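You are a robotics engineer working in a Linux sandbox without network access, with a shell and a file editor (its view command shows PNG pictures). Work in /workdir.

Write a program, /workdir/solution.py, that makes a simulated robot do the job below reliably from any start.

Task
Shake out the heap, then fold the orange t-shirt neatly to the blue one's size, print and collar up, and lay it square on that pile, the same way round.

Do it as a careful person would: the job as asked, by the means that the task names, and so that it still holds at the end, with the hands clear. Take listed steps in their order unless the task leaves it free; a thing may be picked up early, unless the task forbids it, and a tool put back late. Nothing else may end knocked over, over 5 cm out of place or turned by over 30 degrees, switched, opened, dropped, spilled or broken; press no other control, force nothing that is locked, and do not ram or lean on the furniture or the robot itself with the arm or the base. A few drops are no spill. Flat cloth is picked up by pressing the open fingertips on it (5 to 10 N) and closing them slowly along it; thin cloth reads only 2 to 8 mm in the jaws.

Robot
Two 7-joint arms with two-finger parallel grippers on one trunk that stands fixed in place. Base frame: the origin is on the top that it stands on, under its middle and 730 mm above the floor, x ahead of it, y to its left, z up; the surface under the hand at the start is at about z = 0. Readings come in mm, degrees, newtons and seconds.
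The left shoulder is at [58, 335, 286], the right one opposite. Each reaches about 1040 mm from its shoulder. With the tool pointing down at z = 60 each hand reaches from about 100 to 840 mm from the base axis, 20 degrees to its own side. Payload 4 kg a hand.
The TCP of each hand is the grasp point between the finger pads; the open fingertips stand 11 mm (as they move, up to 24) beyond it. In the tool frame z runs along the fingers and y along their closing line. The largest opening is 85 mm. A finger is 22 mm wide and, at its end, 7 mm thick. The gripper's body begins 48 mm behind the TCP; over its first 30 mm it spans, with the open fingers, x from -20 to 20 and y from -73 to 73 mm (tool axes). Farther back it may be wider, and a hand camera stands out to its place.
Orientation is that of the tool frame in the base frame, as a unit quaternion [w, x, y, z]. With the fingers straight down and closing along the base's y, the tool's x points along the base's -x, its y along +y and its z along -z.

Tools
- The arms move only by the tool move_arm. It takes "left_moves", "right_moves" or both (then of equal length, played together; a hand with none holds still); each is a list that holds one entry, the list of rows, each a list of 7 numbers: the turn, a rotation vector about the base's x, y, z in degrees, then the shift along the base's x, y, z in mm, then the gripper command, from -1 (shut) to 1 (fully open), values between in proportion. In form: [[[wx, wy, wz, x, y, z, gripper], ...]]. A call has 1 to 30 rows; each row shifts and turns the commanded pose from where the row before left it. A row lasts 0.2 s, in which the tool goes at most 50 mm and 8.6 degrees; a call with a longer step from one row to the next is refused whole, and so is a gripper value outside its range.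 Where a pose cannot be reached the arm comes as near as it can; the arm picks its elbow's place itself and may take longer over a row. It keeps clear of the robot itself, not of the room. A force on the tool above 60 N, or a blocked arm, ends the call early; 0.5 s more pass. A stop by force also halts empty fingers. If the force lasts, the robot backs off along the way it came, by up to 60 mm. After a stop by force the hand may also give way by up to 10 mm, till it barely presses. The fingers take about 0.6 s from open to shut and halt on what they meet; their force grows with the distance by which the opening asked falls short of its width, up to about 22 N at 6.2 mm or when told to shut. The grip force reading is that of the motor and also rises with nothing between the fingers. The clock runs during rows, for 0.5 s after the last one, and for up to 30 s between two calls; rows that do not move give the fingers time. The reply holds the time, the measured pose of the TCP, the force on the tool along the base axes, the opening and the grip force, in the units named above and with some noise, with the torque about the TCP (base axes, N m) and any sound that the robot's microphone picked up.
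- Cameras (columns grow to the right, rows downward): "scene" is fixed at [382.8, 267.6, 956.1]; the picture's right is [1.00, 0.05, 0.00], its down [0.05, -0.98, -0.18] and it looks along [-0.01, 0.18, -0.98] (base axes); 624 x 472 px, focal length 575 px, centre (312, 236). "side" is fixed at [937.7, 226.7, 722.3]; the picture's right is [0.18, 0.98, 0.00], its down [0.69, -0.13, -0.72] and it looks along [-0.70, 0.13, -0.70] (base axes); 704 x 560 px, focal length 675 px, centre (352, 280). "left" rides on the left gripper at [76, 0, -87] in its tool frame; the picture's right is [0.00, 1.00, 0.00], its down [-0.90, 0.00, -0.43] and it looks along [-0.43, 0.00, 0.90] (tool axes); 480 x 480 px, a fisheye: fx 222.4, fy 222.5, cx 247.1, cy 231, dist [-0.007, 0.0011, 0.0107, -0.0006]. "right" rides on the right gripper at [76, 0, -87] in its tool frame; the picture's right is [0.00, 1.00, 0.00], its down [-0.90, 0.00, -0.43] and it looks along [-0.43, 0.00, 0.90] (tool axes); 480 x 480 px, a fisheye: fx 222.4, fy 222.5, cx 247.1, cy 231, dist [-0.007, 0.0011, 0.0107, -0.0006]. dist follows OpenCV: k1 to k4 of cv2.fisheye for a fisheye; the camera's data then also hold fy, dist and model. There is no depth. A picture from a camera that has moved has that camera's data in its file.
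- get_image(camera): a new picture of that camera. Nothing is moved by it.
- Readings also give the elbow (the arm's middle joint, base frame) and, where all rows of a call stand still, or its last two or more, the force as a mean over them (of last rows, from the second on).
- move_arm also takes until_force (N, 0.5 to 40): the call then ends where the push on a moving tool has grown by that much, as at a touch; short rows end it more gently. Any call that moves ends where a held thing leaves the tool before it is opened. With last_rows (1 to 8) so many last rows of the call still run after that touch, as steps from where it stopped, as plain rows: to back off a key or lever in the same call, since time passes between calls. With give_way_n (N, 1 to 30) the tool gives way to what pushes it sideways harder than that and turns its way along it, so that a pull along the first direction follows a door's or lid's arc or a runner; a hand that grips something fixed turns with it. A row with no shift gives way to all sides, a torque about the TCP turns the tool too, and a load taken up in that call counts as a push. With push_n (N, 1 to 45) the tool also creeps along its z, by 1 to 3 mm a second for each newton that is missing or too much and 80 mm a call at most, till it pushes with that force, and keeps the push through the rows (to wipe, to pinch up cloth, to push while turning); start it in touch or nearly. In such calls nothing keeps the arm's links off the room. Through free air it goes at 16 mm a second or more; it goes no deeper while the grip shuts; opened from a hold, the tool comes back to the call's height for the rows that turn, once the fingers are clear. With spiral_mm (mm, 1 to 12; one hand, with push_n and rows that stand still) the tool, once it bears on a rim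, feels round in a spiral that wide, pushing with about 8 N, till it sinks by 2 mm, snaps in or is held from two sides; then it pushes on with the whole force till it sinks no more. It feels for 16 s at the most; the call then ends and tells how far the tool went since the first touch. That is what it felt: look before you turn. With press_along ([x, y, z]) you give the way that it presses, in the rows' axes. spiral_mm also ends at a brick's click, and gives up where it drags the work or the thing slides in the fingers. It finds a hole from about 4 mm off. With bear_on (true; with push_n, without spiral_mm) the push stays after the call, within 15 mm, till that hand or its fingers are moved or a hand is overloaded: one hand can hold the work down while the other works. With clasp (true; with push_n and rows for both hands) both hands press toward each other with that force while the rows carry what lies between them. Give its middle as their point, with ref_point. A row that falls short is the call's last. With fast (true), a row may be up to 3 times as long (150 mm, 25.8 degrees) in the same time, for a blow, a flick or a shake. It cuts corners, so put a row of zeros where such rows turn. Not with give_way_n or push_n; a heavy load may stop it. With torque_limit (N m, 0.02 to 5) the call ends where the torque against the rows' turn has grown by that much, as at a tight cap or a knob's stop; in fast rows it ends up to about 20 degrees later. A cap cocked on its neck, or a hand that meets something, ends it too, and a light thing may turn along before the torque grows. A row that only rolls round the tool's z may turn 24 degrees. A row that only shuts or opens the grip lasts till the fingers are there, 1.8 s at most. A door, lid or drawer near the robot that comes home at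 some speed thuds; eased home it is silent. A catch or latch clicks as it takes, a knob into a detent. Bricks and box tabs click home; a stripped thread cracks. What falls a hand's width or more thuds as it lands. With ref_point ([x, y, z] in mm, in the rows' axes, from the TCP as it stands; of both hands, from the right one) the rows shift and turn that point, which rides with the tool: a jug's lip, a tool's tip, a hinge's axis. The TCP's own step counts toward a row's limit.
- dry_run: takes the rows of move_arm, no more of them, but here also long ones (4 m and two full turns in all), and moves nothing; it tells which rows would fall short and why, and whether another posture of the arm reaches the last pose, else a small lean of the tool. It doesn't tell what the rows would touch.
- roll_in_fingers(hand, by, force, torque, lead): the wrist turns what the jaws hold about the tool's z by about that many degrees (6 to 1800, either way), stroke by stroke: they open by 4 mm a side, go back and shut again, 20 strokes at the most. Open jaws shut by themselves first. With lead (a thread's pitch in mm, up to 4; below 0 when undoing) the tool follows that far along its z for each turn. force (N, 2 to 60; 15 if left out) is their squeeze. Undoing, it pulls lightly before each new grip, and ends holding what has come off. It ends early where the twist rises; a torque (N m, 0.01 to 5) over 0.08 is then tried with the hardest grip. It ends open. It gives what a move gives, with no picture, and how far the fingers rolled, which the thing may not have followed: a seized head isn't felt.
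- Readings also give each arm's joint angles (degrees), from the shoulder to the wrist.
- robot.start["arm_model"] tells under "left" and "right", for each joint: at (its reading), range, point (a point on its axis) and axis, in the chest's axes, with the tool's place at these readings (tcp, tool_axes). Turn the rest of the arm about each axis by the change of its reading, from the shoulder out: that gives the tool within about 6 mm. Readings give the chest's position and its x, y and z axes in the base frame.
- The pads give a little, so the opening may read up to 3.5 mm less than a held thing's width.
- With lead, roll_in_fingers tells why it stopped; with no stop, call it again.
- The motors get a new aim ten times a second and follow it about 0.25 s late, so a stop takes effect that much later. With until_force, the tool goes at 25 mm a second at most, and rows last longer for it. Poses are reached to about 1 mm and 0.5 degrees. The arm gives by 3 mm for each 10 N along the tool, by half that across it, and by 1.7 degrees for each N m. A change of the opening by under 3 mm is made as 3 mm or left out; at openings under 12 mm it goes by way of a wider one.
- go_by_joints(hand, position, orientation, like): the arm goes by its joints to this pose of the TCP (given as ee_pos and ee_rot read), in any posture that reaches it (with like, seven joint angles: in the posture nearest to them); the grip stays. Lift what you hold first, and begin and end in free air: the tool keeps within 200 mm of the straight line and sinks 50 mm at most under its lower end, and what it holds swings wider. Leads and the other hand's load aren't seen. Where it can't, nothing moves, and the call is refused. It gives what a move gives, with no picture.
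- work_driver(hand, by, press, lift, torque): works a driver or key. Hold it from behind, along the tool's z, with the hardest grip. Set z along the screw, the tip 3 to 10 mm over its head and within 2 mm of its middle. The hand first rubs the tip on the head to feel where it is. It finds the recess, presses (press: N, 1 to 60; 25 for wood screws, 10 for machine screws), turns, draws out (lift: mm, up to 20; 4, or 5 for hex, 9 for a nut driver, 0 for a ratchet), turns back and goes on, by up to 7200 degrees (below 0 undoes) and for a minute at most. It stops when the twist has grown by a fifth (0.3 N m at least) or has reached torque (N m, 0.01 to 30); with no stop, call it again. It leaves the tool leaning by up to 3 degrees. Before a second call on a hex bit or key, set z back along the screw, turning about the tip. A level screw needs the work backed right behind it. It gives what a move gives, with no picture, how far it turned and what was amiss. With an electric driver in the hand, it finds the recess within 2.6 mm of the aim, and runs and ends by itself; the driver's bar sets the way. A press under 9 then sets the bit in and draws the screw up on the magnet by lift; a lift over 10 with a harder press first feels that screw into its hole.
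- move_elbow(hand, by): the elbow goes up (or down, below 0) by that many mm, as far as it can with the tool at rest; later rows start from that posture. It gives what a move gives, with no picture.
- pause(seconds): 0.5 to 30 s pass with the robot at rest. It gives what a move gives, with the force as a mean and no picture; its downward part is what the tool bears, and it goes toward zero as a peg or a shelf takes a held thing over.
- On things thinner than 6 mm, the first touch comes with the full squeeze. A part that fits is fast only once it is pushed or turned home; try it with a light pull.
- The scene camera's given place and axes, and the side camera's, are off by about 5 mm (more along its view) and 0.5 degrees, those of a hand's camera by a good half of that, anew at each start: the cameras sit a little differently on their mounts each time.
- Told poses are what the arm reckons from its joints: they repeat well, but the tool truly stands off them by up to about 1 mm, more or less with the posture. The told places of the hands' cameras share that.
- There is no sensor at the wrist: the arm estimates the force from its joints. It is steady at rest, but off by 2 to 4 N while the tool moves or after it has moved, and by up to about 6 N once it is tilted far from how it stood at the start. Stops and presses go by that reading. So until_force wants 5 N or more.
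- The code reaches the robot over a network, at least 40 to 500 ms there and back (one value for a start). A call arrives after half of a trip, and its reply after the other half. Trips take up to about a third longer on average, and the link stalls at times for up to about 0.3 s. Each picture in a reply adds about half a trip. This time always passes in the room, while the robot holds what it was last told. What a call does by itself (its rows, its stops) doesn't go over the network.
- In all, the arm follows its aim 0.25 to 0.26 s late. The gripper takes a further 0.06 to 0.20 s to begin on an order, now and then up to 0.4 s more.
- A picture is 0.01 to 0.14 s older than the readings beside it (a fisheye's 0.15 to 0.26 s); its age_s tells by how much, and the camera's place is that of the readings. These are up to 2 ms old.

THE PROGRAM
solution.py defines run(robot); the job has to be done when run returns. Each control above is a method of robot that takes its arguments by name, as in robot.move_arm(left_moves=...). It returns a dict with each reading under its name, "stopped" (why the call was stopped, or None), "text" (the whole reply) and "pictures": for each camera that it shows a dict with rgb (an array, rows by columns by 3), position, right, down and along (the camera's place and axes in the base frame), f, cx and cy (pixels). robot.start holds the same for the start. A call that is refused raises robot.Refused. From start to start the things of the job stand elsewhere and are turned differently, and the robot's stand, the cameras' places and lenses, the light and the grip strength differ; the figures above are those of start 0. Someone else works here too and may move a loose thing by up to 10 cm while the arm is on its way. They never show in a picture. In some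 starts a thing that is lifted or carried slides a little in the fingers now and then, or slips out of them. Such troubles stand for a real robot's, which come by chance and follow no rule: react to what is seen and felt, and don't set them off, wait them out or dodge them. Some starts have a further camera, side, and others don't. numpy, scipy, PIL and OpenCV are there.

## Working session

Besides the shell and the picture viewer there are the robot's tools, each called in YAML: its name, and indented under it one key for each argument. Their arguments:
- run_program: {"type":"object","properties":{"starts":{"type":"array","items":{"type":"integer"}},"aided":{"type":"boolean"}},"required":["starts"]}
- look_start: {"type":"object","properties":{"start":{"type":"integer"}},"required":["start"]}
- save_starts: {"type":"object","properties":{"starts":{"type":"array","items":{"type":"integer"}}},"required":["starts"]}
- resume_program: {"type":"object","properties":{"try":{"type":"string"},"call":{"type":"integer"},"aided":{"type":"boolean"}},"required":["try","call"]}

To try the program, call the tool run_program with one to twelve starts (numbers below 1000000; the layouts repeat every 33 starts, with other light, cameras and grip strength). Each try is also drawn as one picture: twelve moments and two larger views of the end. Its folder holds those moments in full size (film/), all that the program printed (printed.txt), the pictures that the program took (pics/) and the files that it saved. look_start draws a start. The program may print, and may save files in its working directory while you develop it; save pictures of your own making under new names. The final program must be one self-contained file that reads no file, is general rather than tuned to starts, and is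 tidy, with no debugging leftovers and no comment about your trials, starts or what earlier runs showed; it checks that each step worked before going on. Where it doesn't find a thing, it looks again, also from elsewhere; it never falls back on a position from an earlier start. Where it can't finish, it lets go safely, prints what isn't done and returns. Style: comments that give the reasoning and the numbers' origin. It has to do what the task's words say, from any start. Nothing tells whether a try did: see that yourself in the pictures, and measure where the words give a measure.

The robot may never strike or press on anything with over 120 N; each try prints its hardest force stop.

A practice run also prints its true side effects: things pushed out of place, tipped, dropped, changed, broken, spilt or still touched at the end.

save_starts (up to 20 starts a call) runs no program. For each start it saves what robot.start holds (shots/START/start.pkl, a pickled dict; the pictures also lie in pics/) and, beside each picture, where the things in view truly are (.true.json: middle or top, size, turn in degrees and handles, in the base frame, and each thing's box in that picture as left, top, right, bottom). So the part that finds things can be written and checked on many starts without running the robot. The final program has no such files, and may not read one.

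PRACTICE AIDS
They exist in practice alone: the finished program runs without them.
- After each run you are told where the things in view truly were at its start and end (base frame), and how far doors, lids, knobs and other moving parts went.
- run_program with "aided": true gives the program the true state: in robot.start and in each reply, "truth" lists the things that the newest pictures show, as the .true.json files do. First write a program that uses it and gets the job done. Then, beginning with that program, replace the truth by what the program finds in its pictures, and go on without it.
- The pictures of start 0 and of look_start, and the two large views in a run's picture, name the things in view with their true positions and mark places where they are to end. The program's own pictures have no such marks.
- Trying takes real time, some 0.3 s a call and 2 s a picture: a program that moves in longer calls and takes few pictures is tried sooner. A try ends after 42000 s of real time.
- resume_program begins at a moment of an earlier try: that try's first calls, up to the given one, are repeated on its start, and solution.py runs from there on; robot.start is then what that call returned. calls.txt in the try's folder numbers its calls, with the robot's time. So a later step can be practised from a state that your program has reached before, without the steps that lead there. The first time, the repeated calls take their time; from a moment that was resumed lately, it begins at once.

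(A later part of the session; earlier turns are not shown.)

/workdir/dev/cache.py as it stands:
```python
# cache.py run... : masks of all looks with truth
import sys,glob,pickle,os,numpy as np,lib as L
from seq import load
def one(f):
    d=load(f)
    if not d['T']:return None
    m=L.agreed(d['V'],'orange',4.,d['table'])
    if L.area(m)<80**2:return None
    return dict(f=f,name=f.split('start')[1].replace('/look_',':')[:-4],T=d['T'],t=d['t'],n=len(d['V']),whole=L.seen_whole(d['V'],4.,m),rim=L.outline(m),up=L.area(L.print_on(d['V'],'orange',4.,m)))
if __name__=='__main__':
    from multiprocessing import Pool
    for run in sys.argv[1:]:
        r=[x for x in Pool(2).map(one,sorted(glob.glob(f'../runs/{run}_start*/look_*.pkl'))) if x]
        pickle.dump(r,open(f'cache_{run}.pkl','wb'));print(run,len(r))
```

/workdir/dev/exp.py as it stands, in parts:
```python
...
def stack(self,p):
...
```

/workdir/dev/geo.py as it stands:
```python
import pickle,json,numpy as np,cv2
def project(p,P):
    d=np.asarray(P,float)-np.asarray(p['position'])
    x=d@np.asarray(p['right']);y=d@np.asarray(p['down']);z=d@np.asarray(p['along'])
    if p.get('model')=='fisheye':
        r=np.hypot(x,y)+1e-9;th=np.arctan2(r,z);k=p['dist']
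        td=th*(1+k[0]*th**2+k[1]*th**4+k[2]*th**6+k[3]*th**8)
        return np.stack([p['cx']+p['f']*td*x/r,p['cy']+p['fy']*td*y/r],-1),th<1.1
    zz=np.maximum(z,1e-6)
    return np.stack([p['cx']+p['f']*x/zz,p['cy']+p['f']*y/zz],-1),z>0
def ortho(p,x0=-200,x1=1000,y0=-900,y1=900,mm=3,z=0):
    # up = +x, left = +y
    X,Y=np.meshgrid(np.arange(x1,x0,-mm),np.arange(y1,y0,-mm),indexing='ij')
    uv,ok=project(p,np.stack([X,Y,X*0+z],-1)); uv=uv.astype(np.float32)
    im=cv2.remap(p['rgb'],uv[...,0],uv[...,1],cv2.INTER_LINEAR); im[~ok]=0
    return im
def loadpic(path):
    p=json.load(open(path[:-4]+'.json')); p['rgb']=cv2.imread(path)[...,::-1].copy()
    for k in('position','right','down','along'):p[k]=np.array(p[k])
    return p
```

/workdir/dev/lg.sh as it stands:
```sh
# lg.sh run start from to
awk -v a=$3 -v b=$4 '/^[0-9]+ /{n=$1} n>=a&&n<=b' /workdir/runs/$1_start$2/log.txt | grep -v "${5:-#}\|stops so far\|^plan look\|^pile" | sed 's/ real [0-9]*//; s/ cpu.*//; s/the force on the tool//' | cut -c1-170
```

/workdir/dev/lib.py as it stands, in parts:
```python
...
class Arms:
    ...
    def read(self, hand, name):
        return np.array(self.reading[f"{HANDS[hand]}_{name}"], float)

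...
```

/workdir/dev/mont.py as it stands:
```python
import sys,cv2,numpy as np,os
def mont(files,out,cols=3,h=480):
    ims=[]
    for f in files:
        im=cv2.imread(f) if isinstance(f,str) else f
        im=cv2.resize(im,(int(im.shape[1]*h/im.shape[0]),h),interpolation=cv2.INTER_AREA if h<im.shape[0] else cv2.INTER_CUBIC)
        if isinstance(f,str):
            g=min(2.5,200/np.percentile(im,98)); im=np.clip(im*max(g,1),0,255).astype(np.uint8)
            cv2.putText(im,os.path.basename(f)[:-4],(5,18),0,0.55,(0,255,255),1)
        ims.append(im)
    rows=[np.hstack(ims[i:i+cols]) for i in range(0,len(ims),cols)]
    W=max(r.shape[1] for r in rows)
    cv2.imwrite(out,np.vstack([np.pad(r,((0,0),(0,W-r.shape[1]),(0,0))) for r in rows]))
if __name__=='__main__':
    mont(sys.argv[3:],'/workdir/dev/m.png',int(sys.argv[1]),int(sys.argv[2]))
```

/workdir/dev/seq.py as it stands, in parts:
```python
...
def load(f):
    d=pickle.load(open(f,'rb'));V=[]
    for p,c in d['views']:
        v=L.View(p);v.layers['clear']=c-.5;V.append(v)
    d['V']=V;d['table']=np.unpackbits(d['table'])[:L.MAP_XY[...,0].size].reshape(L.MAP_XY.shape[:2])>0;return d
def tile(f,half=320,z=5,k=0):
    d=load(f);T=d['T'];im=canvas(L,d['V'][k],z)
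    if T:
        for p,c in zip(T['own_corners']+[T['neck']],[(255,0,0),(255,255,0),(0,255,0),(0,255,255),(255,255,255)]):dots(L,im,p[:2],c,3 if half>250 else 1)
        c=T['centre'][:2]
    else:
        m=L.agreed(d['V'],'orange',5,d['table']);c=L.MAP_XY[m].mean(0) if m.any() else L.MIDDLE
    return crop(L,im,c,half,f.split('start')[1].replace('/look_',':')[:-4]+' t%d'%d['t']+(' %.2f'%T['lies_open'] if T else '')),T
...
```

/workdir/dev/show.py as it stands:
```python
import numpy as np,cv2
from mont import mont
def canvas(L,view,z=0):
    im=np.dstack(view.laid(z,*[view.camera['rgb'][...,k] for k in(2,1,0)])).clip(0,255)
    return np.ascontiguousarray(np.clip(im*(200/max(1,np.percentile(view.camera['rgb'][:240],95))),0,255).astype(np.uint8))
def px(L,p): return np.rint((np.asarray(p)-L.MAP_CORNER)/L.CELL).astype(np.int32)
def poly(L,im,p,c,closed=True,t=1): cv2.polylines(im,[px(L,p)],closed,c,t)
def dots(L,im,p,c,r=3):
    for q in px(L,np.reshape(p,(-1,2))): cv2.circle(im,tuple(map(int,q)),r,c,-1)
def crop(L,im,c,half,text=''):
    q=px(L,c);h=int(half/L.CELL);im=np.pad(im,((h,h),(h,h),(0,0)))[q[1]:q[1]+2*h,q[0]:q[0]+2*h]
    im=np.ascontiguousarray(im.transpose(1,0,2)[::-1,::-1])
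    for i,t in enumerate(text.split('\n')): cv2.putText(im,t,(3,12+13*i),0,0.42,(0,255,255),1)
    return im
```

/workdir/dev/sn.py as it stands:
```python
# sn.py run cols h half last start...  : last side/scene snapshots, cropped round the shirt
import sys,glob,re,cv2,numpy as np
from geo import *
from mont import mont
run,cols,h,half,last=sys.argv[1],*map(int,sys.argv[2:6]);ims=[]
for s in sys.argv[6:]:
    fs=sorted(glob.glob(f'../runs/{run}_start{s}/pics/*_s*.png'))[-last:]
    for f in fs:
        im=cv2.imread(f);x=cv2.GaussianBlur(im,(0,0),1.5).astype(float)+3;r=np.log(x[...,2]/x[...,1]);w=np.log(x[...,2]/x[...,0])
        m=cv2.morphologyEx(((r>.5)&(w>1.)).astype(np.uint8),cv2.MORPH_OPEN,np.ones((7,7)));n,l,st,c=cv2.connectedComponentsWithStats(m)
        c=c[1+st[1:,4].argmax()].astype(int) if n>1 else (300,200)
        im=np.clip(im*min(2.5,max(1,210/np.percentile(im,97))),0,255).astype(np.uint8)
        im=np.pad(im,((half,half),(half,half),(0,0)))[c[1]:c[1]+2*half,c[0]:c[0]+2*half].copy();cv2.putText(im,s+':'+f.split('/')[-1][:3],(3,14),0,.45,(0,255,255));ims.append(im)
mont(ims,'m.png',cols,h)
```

```bash
cd /workdir; for s in 14 19 16 17 23 21; do echo == $s; grep "NO\|^OP\|^tow\|^slide\|^pair\|SETB\|RESULT\|Error" runs/008_start$s/log.txt | sed 's/the arms have no room for the next step//' | tr '\n' ';' | sed 's/;OP/\n OP/g'; echo; done; cd dev; python3 cache.py 008; cat > res.py <<'E'
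# res.py run cols h start... : top views of packets
import sys,glob
from seq import *
run,cols,h=sys.argv[1],*map(int,sys.argv[2:4]);ims=[]
for s in sys.argv[4:]:
    row=[];last=None
    for f in sorted(glob.glob(f'../runs/{run}_start{s}/look_*.pkl')):
        n=int(f[-7:-4])
        if f'box {n} ' not in open(f'../runs/{run}_start{s}/log.txt').read():continue
        T=pickle.load(open(f,'rb'))['T']
        if T and T['lies_open']>.45: continue
        row.append(tile(f,190,T['centre'][2]+5 if T else 40)[0])
    ims+=row+[i*0 for i in row[:1]]*(-len(row)%cols)
mont(ims,'m.png',cols,h)
E
python3 res.py 008 7 270 14 19 16 17 23 21
```

```text
== 14
SETBACK ;plan open_sleeves - NO66
 OP pair -0.5 0;pair option 9;RESULT off [1,-4] turn 0 [201,214] out 4 full 0.96
 OP nudge 4;slide by [14,10] turn 10;RESULT off [7,-11] turn -9 [200,211] out 3 full 0.96
 OP off;tow L by [-37,-257] turn 0 lean 0 cost 0.0;RESULT off [-14,0] turn 1 [204,210] out 4 full 0.96
 OP stage FL 7;slide by [-203,-45] turn -139;RESULT off [-2,-4] turn 4 [201,214] out 4 full 0.96
 OP tow FL 40 0;tow FL by [235,286] turn -48 lean 0 cost 0.5;RESULT off [-15,8] turn 3 [201,214] out 6 full 0.96;
== 19
OP pair 0.5 40;SETBACK ;plan do_pair - NO42;slide by [116,21] turn -25;RESULT off [1,3] turn 1 [177,219] out 5 full 0.96;pair option 38;RESULT off [-5,-2] turn -4 [178,211] out 4 full 0.97
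 OP nudge 4;slide by [12,15] turn 14;RESULT off [-16,3] turn -14 [178,210] out 4 full 0.96
 OP off;tow R by [-205,-160] turn 0 lean 0 cost 0.0;RESULT off [-5,2] turn 5 [178,220] out 4 full 0.95
 OP stage FR 7;slide by [60,446] turn 77;RESULT off [-6,4] turn -10 [177,202] out 11 full 0.98
 OP tow FR 25 0;tow FR by [155,-276] turn -68 lean 0 cost 28.9;RESULT off [11,1] turn -11 [182,225] out 6 full 0.92;
== 16
SETBACK ;plan open_sleeves - NO65;SETBACK ;plan fold - NO80
 OP pair 0.5 40;SETBACK ;plan do_pair - NO99;slide by [-203,107] turn 22;RESULT off [3,1] turn 0 [184,216] out 3 full 0.96;pair option 1;RESULT off [0,9] turn -0 [190,239] out 3 full 0.96
 OP nudge 7;slide by [19,8] turn 10;RESULT off [-8,17] turn -11 [188,239] out 4 full 0.97
 OP off;tow NR by [-304,-128] turn 0 lean 0 cost 0.0;
== 17
OP stage FL 12;slide by [36,-34] turn 15;RESULT off [6,3] turn 1 [200,218] out 6 full 0.95
 OP tow FL 60 0;tow FL by [35,320] turn 37 lean 0 cost 0.4;RESULT off [-14,-10] turn 14 [196,226] out 7 full 0.93
 OP nudge 7;slide by [-17,0] turn -14;RESULT off [-10,-8] turn 11 [200,223] out 10 full 0.93
 OP off;tow NR by [95,-316] turn 0 lean 0 cost 0.0;RESULT off [54,-18] turn 22 [148,278] out 125 full 1.26
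 OP twist 90 7;slide by [42,-42] turn 90;RESULT off [-38,13] turn -32 [164,248] out 133 full 1.28
 OP stage FL 7;slide by [-116,-95] turn -57;RESULT off [7,-43] turn -18 [177,286] out 94 full 1.09
 OP tow FL 15 0;SETBACK ;plan do_tow - NO20;RESULT off [23,-42] turn -2 [179,285] out 78 full 1.07;
== 23
OP tow FL FR 25 0;tow FL by [92,337] turn 59 lean 0 cost 2.7;RESULT off [-24,-20] turn 24 [183,229] out 16 full 0.93
 OP nudge 4;slide by [-31,-6] turn -24;RESULT off [-13,-9] turn 17 [190,224] out 18 full 0.92
 OP off;tow NR by [161,-288] turn 0 lean 0 cost 0.0;RESULT off [69,-58] turn 40 [161,371] out 28 full 0.90
 OP stage L 7;slide by [123,-95] turn -131;RESULT off [6,25] turn 27 [164,345] out 31 full 0.89
 OP tow L 100 0;tow L by [-230,329] turn 51 lean 0 cost 14.5;RESULT off [-100,14] turn -89 [137,278] out 63 full 1.06;
== 21
SETBACK ;plan fold - NO73;
008 247
```

View /workdir/dev/m.png

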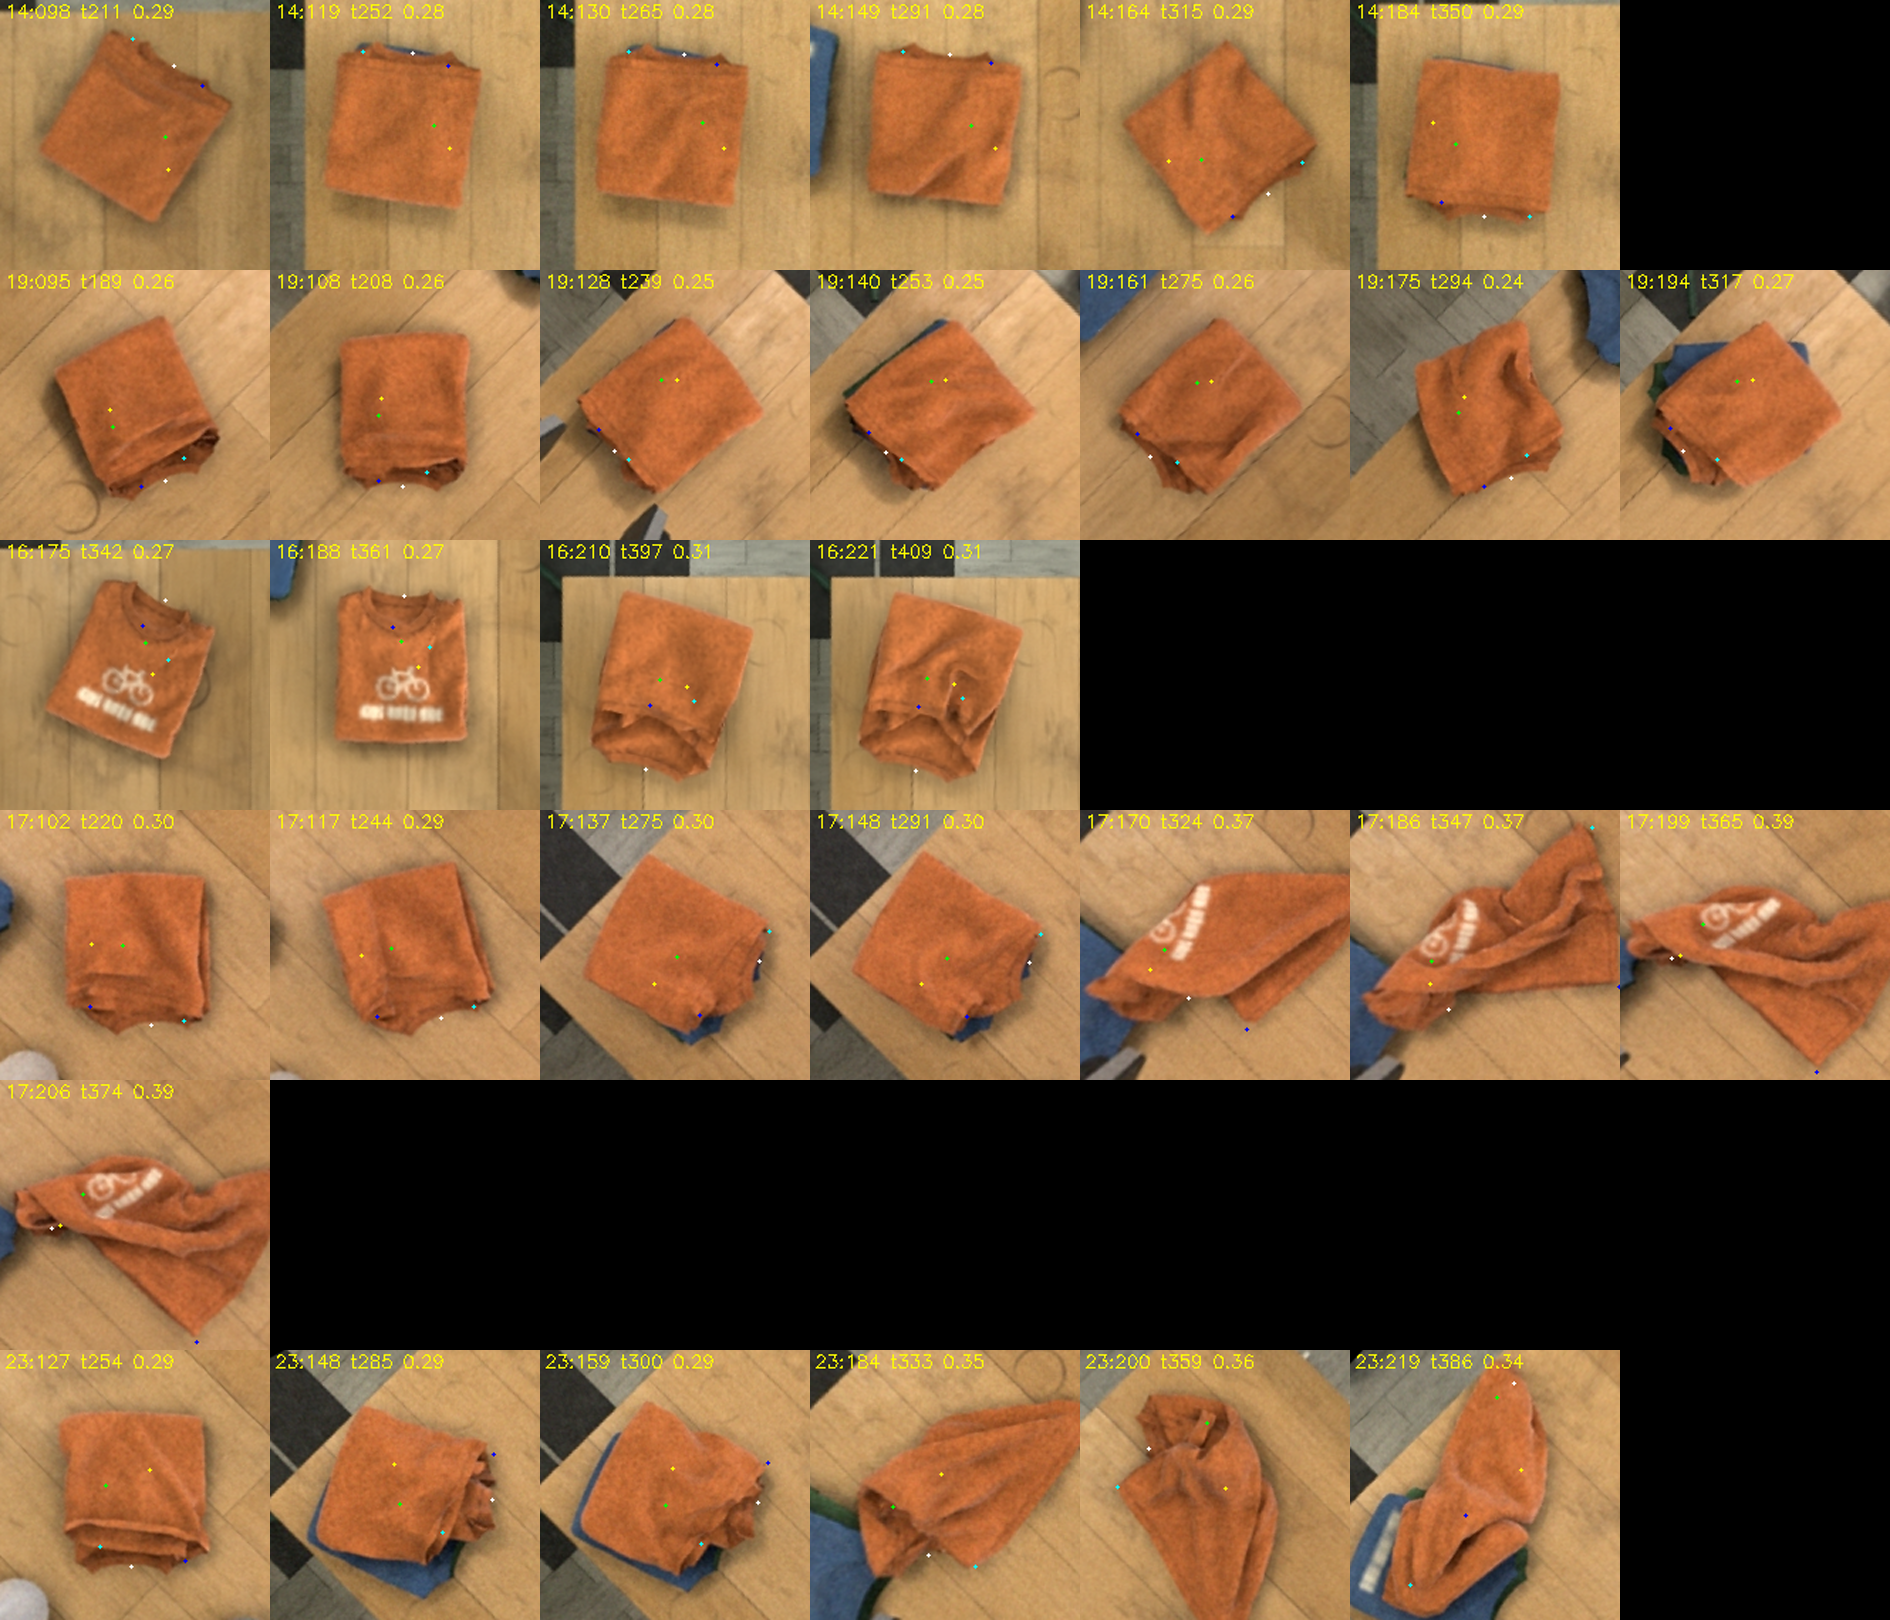

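```bash
cd /workdir/dev; sed -i 's/\*_s\*.png/*_{os.environ.get("C","side")}.png/; s/import sys,glob/import os,sys,glob/' sn.py; python3 sn.py 008 8 240 150 24 14; cp m.png m1.png; python3 sn.py 008 8 240 150 24 17; python3 -c "
import cv2,numpy as np
cv2.imwrite('m.png',np.vstack([cv2.imread('m1.png'),cv2.imread('m.png')[:480]]))"
```

```text
(no output)
```

View /workdir/dev/m.png

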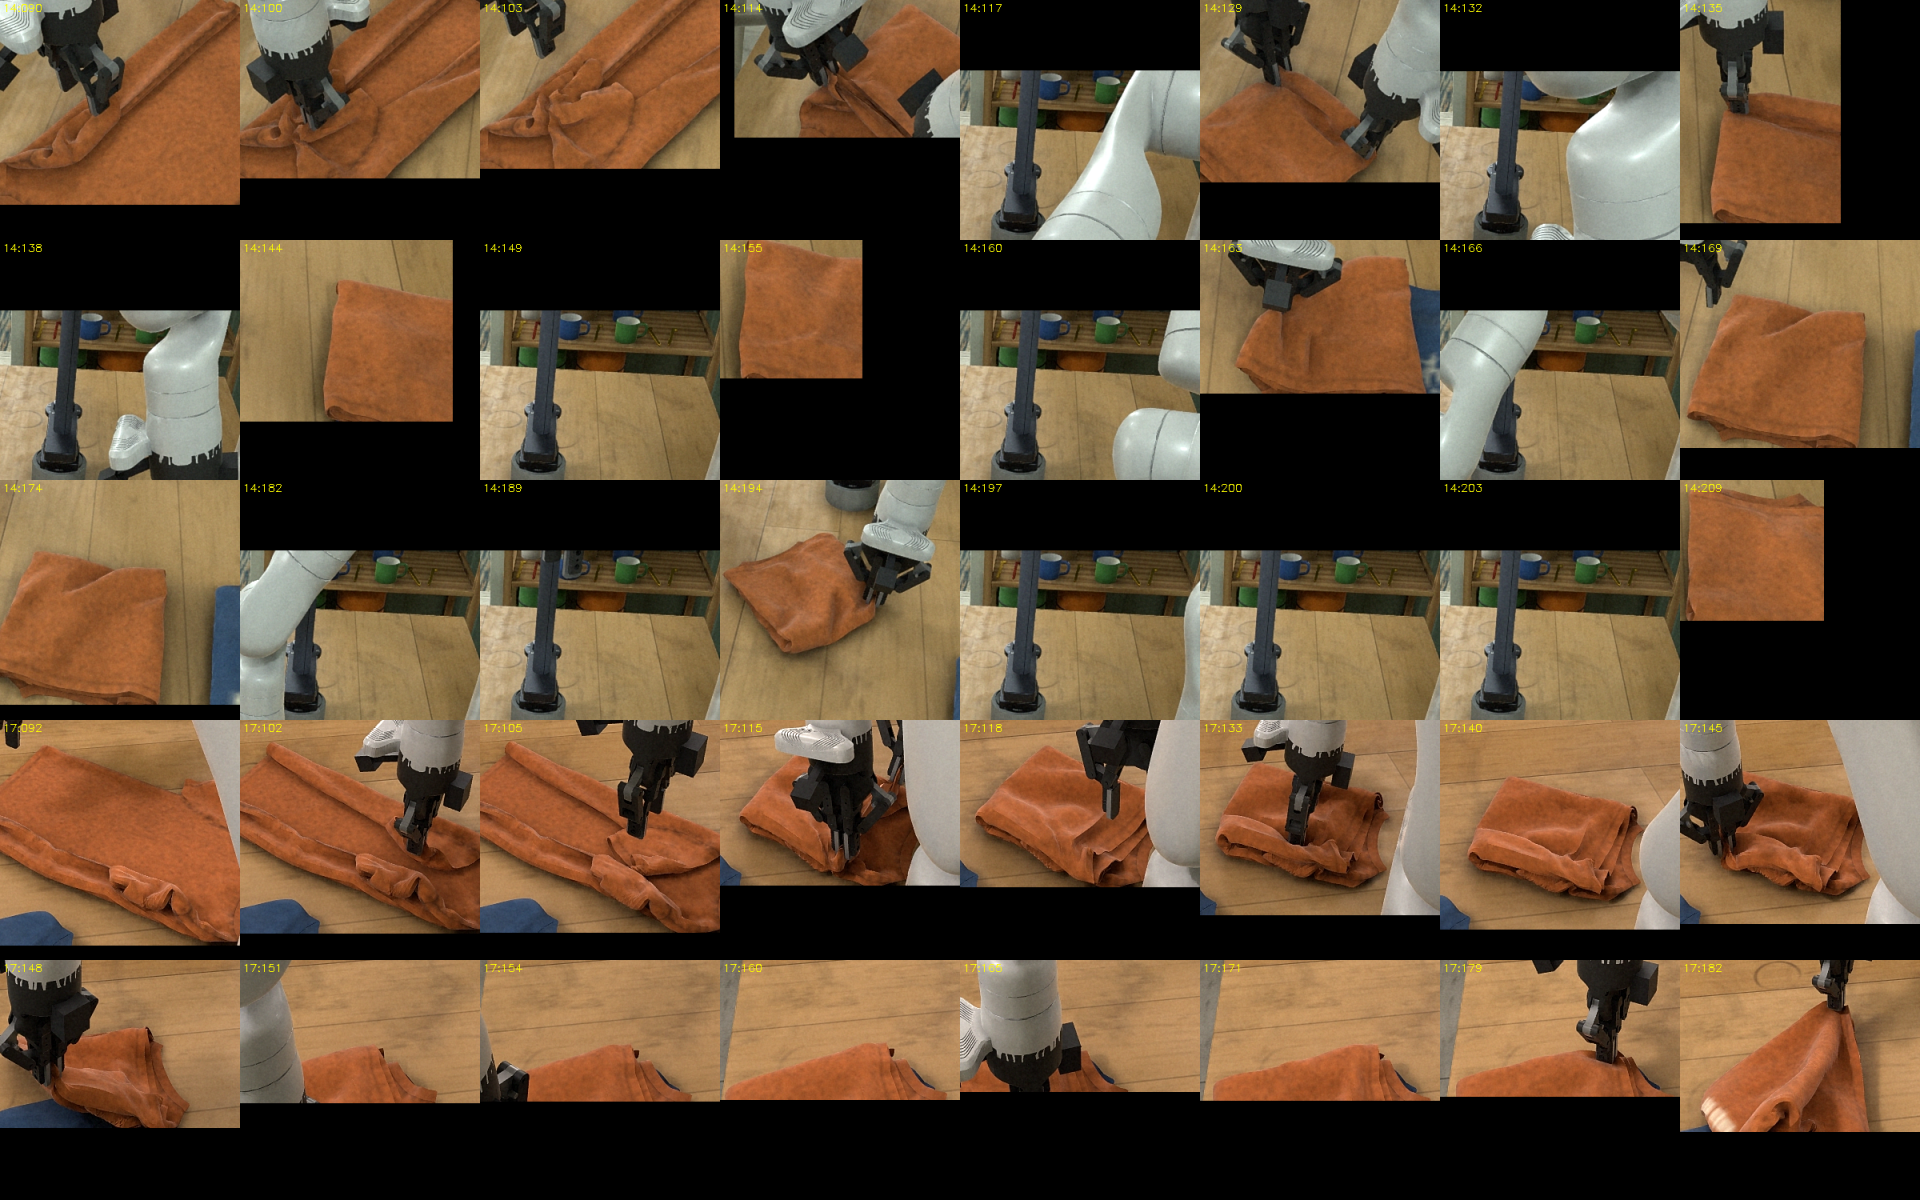

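```bash
cd /workdir; for s in 3 11 22 26 9 21 8 16; do echo -n "== $s: "; grep "NO[0-9]\|SETB\|Error\|! " runs/008_start$s/log.txt | grep -v "stops so far" | sed 's/the arms have no room for the next step//' | cut -c1-110| uniq | head -12 | tr '\n' ';'; echo; done; python3 -c "
import pickle,numpy as np,cv2
for x in pickle.load(open('dev/cache_008.pkl','rb')):
    if x['T']['lies_open']<.31 and x['t']>100: print(x['name'],x['T']['top_z'],end='; ')
"; cd dev; python3 seq.py 008 14 140 3 11 22 26 9 21 8 16 14 17 23 19
```

```text
== 3: SETBACK ;plan open_sleeves - NO55;SETBACK ;plan fold_side - NO29;SETBACK ;plan open_sleeves - NO33;SETBACK ;plan fold_side - NO30;SETBACK ;plan open_sleeves - NO34;SETBACK ;plan fold_side - NO30;
== 11: SETBACK ;plan open_sleeves - NO13;SETBACK ;plan fold - NO37;SETBACK the fingers hold no cloth;SETBACK ;plan open_sleeves - NO34;SETBACK ;plan fold_side - NO15;
== 22: SETBACK ;plan fold - NO49;SETBACK ;plan fold - NO37;
== 26: SETBACK ;plan fold - NO15;SETBACK ;plan fold - NO14;
== 9: 
== 21: SETBACK ;plan fold - NO73;
== 8: SETBACK ;plan open_sleeves - NO65;SETBACK ;plan fold - NO44;SETBACK ;plan open_sleeves - NO65;SETBACK ;plan fold - NO41;
== 16: SETBACK ;plan open_sleeves - NO65;SETBACK ;plan fold - NO80;SETBACK ;plan do_pair - NO99;
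14:098 39.0; 14:101 39.0; 14:119 79.0; 14:130 75.0; 14:149 38.0; 14:154 38.0; 14:164 39.0; 14:184 73.0; 16:175 38.0; 16:179 38.0; 16:188 38.0; 17:102 46.0; 17:106 46.0; 17:117 47.0; 17:137 80.0; 17:148 82.0; 19:095 42.0; 19:098 42.0; 19:108 40.0; 19:128 80.0; 19:140 82.0; 19:161 43.0; 19:166 43.0; 19:175 43.0; 19:194 80.0; 23:127 51.0; 23:131 51.0; 23:148 79.0; 23:159 78.0; 
```

View /workdir/dev/m.png

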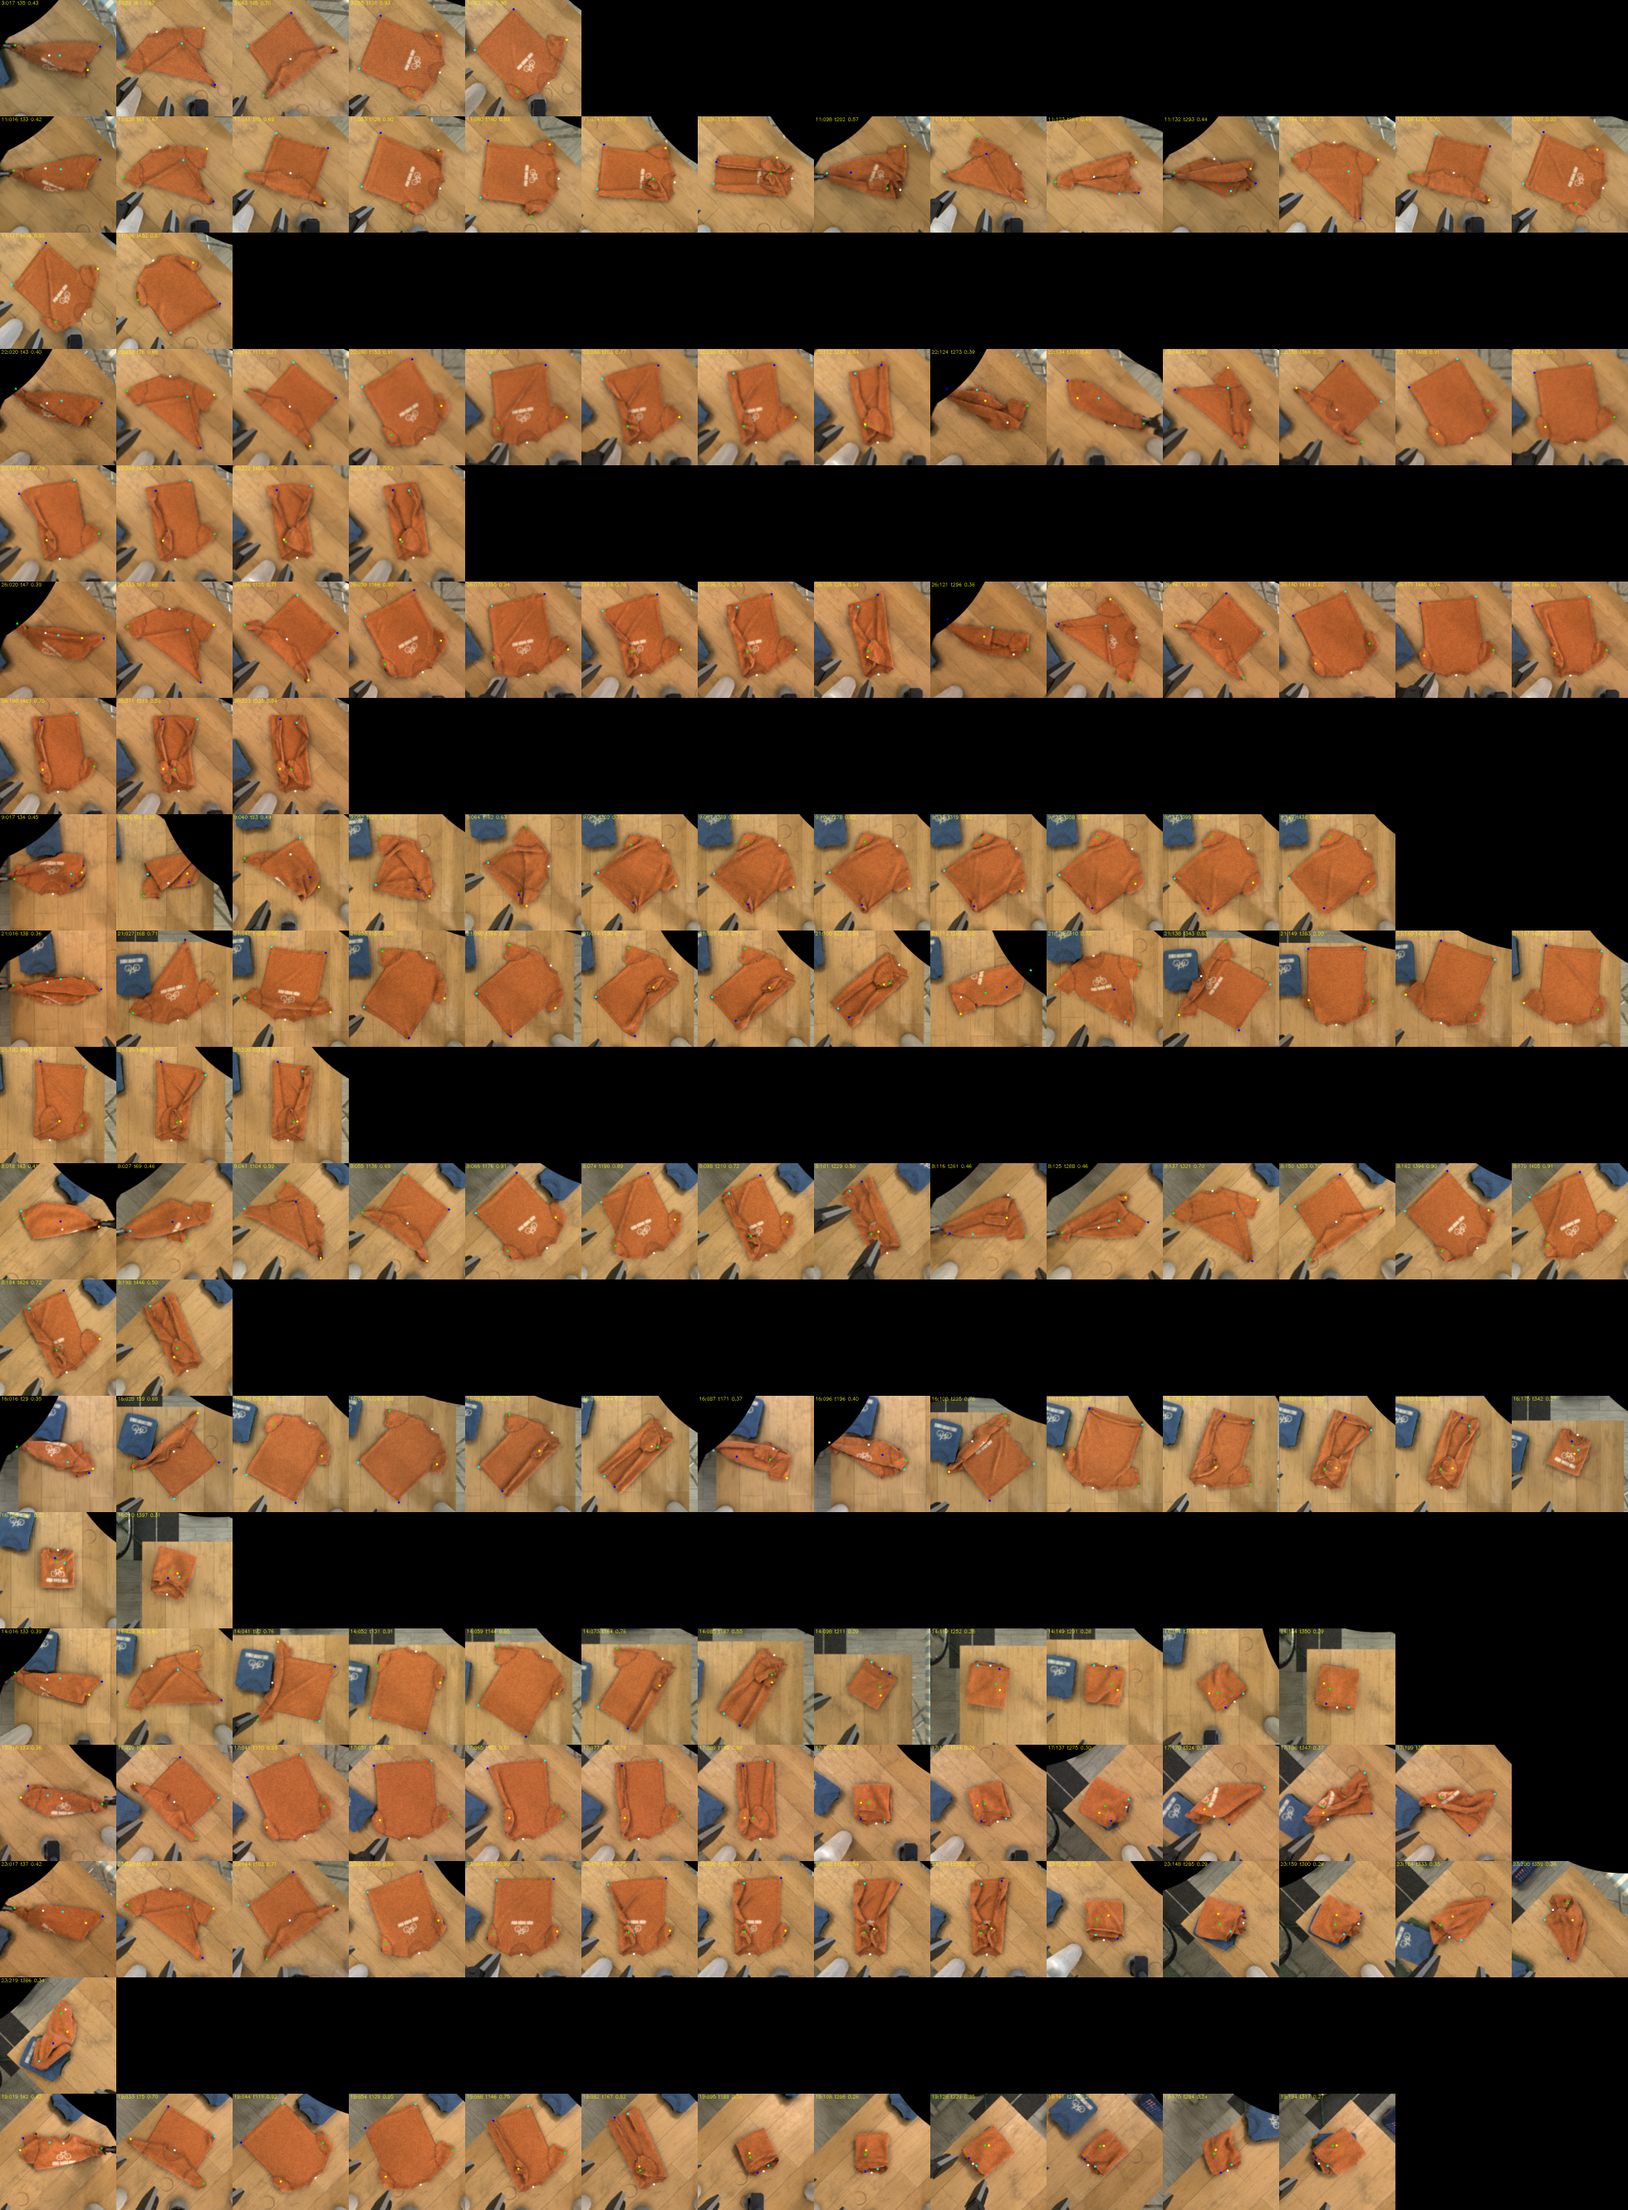

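```bash
cd /workdir/dev; cat geo.py show.py; cat > top.py <<'E'
# top.py run cols h half z start:from:to[:cx:cy] ... : scene pictures laid flat
import sys,glob,json,cv2,numpy as np
from mont import mont
run,cols,h,half,z=sys.argv[1],*map(int,sys.argv[2:6]);ims=[]
for a in sys.argv[6:]:
    s,lo,hi,cx,cy=map(int,a.split(':'))
    for f in sorted(glob.glob(f'../runs/{run}_start{s}/pics/*_scene.png')):
        n=int(f.split('/')[-1][:3])
        if not lo<=n<=hi: continue
        c=json.load(open(f[:-3]+'json'));u=np.linspace(half,-half,h);P=np.stack(np.broadcast_arrays(cx+u[:,None],cy+u[None],z),-1)-c['position'];d=P@c['along']
        im=cv2.imread(f);im=cv2.remap(im,(c['cx']+c['f']*(P@c['right'])/d).astype('f'),(c['cy']+c['f']*(P@c['down'])/d).astype('f'),cv2.INTER_CUBIC)
        im=np.clip(im*min(2.5,max(1,200/np.percentile(im,90))),0,255).astype(np.uint8);cv2.putText(im,f'{s}:{n}',(3,14),0,.45,(0,255,255));ims.append(im)
mont(ims,'m.png',cols,h)
E
python3 top.py 008 6 320 330 45 17:138:162:320:350 23:146:178:300:370 14:188:212:400:100; sh lg.sh 008 17 117 137 "#q"| cut -c1-150 | grep -v "^[0-9]* \(snap\|.*photo\)" | uniq
```

```text
import pickle,json,numpy as np,cv2
def project(p,P):
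    d=np.asarray(P,float)-np.asarray(p['position'])
    x=d@np.asarray(p['right']);y=d@np.asarray(p['down']);z=d@np.asarray(p['along'])
    if p.get('model')=='fisheye':
        r=np.hypot(x,y)+1e-9;th=np.arctan2(r,z);k=p['dist']
        td=th*(1+k[0]*th**2+k[1]*th**4+k[2]*th**6+k[3]*th**8)
        return np.stack([p['cx']+p['f']*td*x/r,p['cy']+p['fy']*td*y/r],-1),th<1.1
    zz=np.maximum(z,1e-6)
    return np.stack([p['cx']+p['f']*x/zz,p['cy']+p['f']*y/zz],-1),z>0
def ortho(p,x0=-200,x1=1000,y0=-900,y1=900,mm=3,z=0):
    # up = +x, left = +y
    X,Y=np.meshgrid(np.arange(x1,x0,-mm),np.arange(y1,y0,-mm),indexing='ij')
    uv,ok=project(p,np.stack([X,Y,X*0+z],-1)); uv=uv.astype(np.float32)
    im=cv2.remap(p['rgb'],uv[...,0],uv[...,1],cv2.INTER_LINEAR); im[~ok]=0
    return im
def loadpic(path):
    p=json.load(open(path[:-4]+'.json')); p['rgb']=cv2.imread(path)[...,::-1].copy()
    for k in('position','right','down','along'):p[k]=np.array(p[k])
    return p
import numpy as np,cv2
from mont import mont
def canvas(L,view,z=0):
    im=np.dstack(view.laid(z,*[view.camera['rgb'][...,k] for k in(2,1,0)])).clip(0,255)
    return np.ascontiguousarray(np.clip(im*(200/max(1,np.percentile(view.camera['rgb'][:240],95))),0,255).astype(np.uint8))
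def px(L,p): return np.rint((np.asarray(p)-L.MAP_CORNER)/L.CELL).astype(np.int32)
def poly(L,im,p,c,closed=True,t=1): cv2.polylines(im,[px(L,p)],closed,c,t)
def dots(L,im,p,c,r=3):
    for q in px(L,np.reshape(p,(-1,2))): cv2.circle(im,tuple(map(int,q)),r,c,-1)
def crop(L,im,c,half,text=''):
    q=px(L,c);h=int(half/L.CELL);im=np.pad(im,((h,h),(h,h),(0,0)))[q[1]:q[1]+2*h,q[0]:q[0]+2*h]
    im=np.ascontiguousarray(im.transpose(1,0,2)[::-1,::-1])
    for i,t in enumerate(text.split('\n')): cv2.putText(im,t,(3,12+13*i),0,0.42,(0,255,255),1)
    return im
120 pinch.touch_down [11] t 250.1 | [349,251] z69.1 F[-1,0,1] w60.5 | [400,-490] z383.7 F[-1,0,1] w45.2 
    #T [[190,186,18],[205,50,20],[286,165,18],[275,208,9]] [187,96,2] {'top_z': 47.0, 'lies_open': 0.29}
121 pinch.touch_down [10] t 252.9 | [349,251] z23.7 F[0,0,7] w60.9 | [400,-490] z383.7 F[-1,0,1] w45.2 
    #T [[192,192,19],[205,51,19],[286,166,18],[276,208,9]] [187,96,2] {'top_z': 41.0, 'lies_open': 0.29}
122 do_tow.pinch [9] t 255.5 | [337,228] z30.8 F[2,5,11] w8.5 | [400,-490] z383.7 F[-2,0,1] w45.2 
    #T [[195,195,16],[206,52,19],[287,166,19],[276,205,9]] [187,96,2] {'top_z': 42.0, 'lies_open': 0.28}
125 do_tow.carry [16] t 260.4 | [347,391] z125.6 F[0,-1,1] w7.5 | [400,-490] z383.7 F[-2,0,1] w45.2 
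    #T [[250,313,18],[325,198,19],[338,316,46],[307,349,59]] [285,226,2] {'top_z': 130.0, 'lies_open': 0.24}
128 do_tow.carry [12] t 264.6 | [307,556] z85.3 F[0,-2,1] w7.5 | [400,-490] z383.7 F[-2,0,1] w45.2 
    #T [[247,420,55],[361,334,33],[325,465,61],[289,491,53]] [318,346,43] {'top_z': 91.0, 'lies_open': 0.28}
131 do_tow.release [11] t 268.6 | [300,614] z175.7 F[0,1,-1] w44.9 | [400,-490] z383.8 F[-2,0,1] w45.2 
    #T [[242,433,53],[361,336,32],[325,466,59],[286,497,53]] [318,349,43] {'top_z': 80.0, 'lies_open': 0.3}
134 find_orange.look [10] t 272.9 | [249,424] z402.7 F[0,1,-2] w44.9 | [342,282] z392.5 F[0,3,0] w45.2 
    #T [[242,433,53],[361,336,32],[325,466,59],[286,497,53]] [318,349,43] {'top_z': 80.0, 'lies_open': 0.3}
135 raise_elbow.go_by_joints right[58,39,0,39,0,84,5] t 275.8 | [249,424] z402.5 F[0,1,-2] w44.9 | [342,281] z393.0 F[-1,2,1] w45.2 
    #T [[242,433,53],[361,336,32],[325,466,59],[286,497,53]] [318,349,43] {'top_z': 80.0, 'lies_open': 0.3}
box 137 [333,459] -113 [196,226] out 7 full 0.93
RESULT off [-14,-10] turn 14 [196,226] out 7 full 0.93
OP nudge 7
plan do_slide [0,0,0] 0/1
slide by [-17,0] turn -14
```

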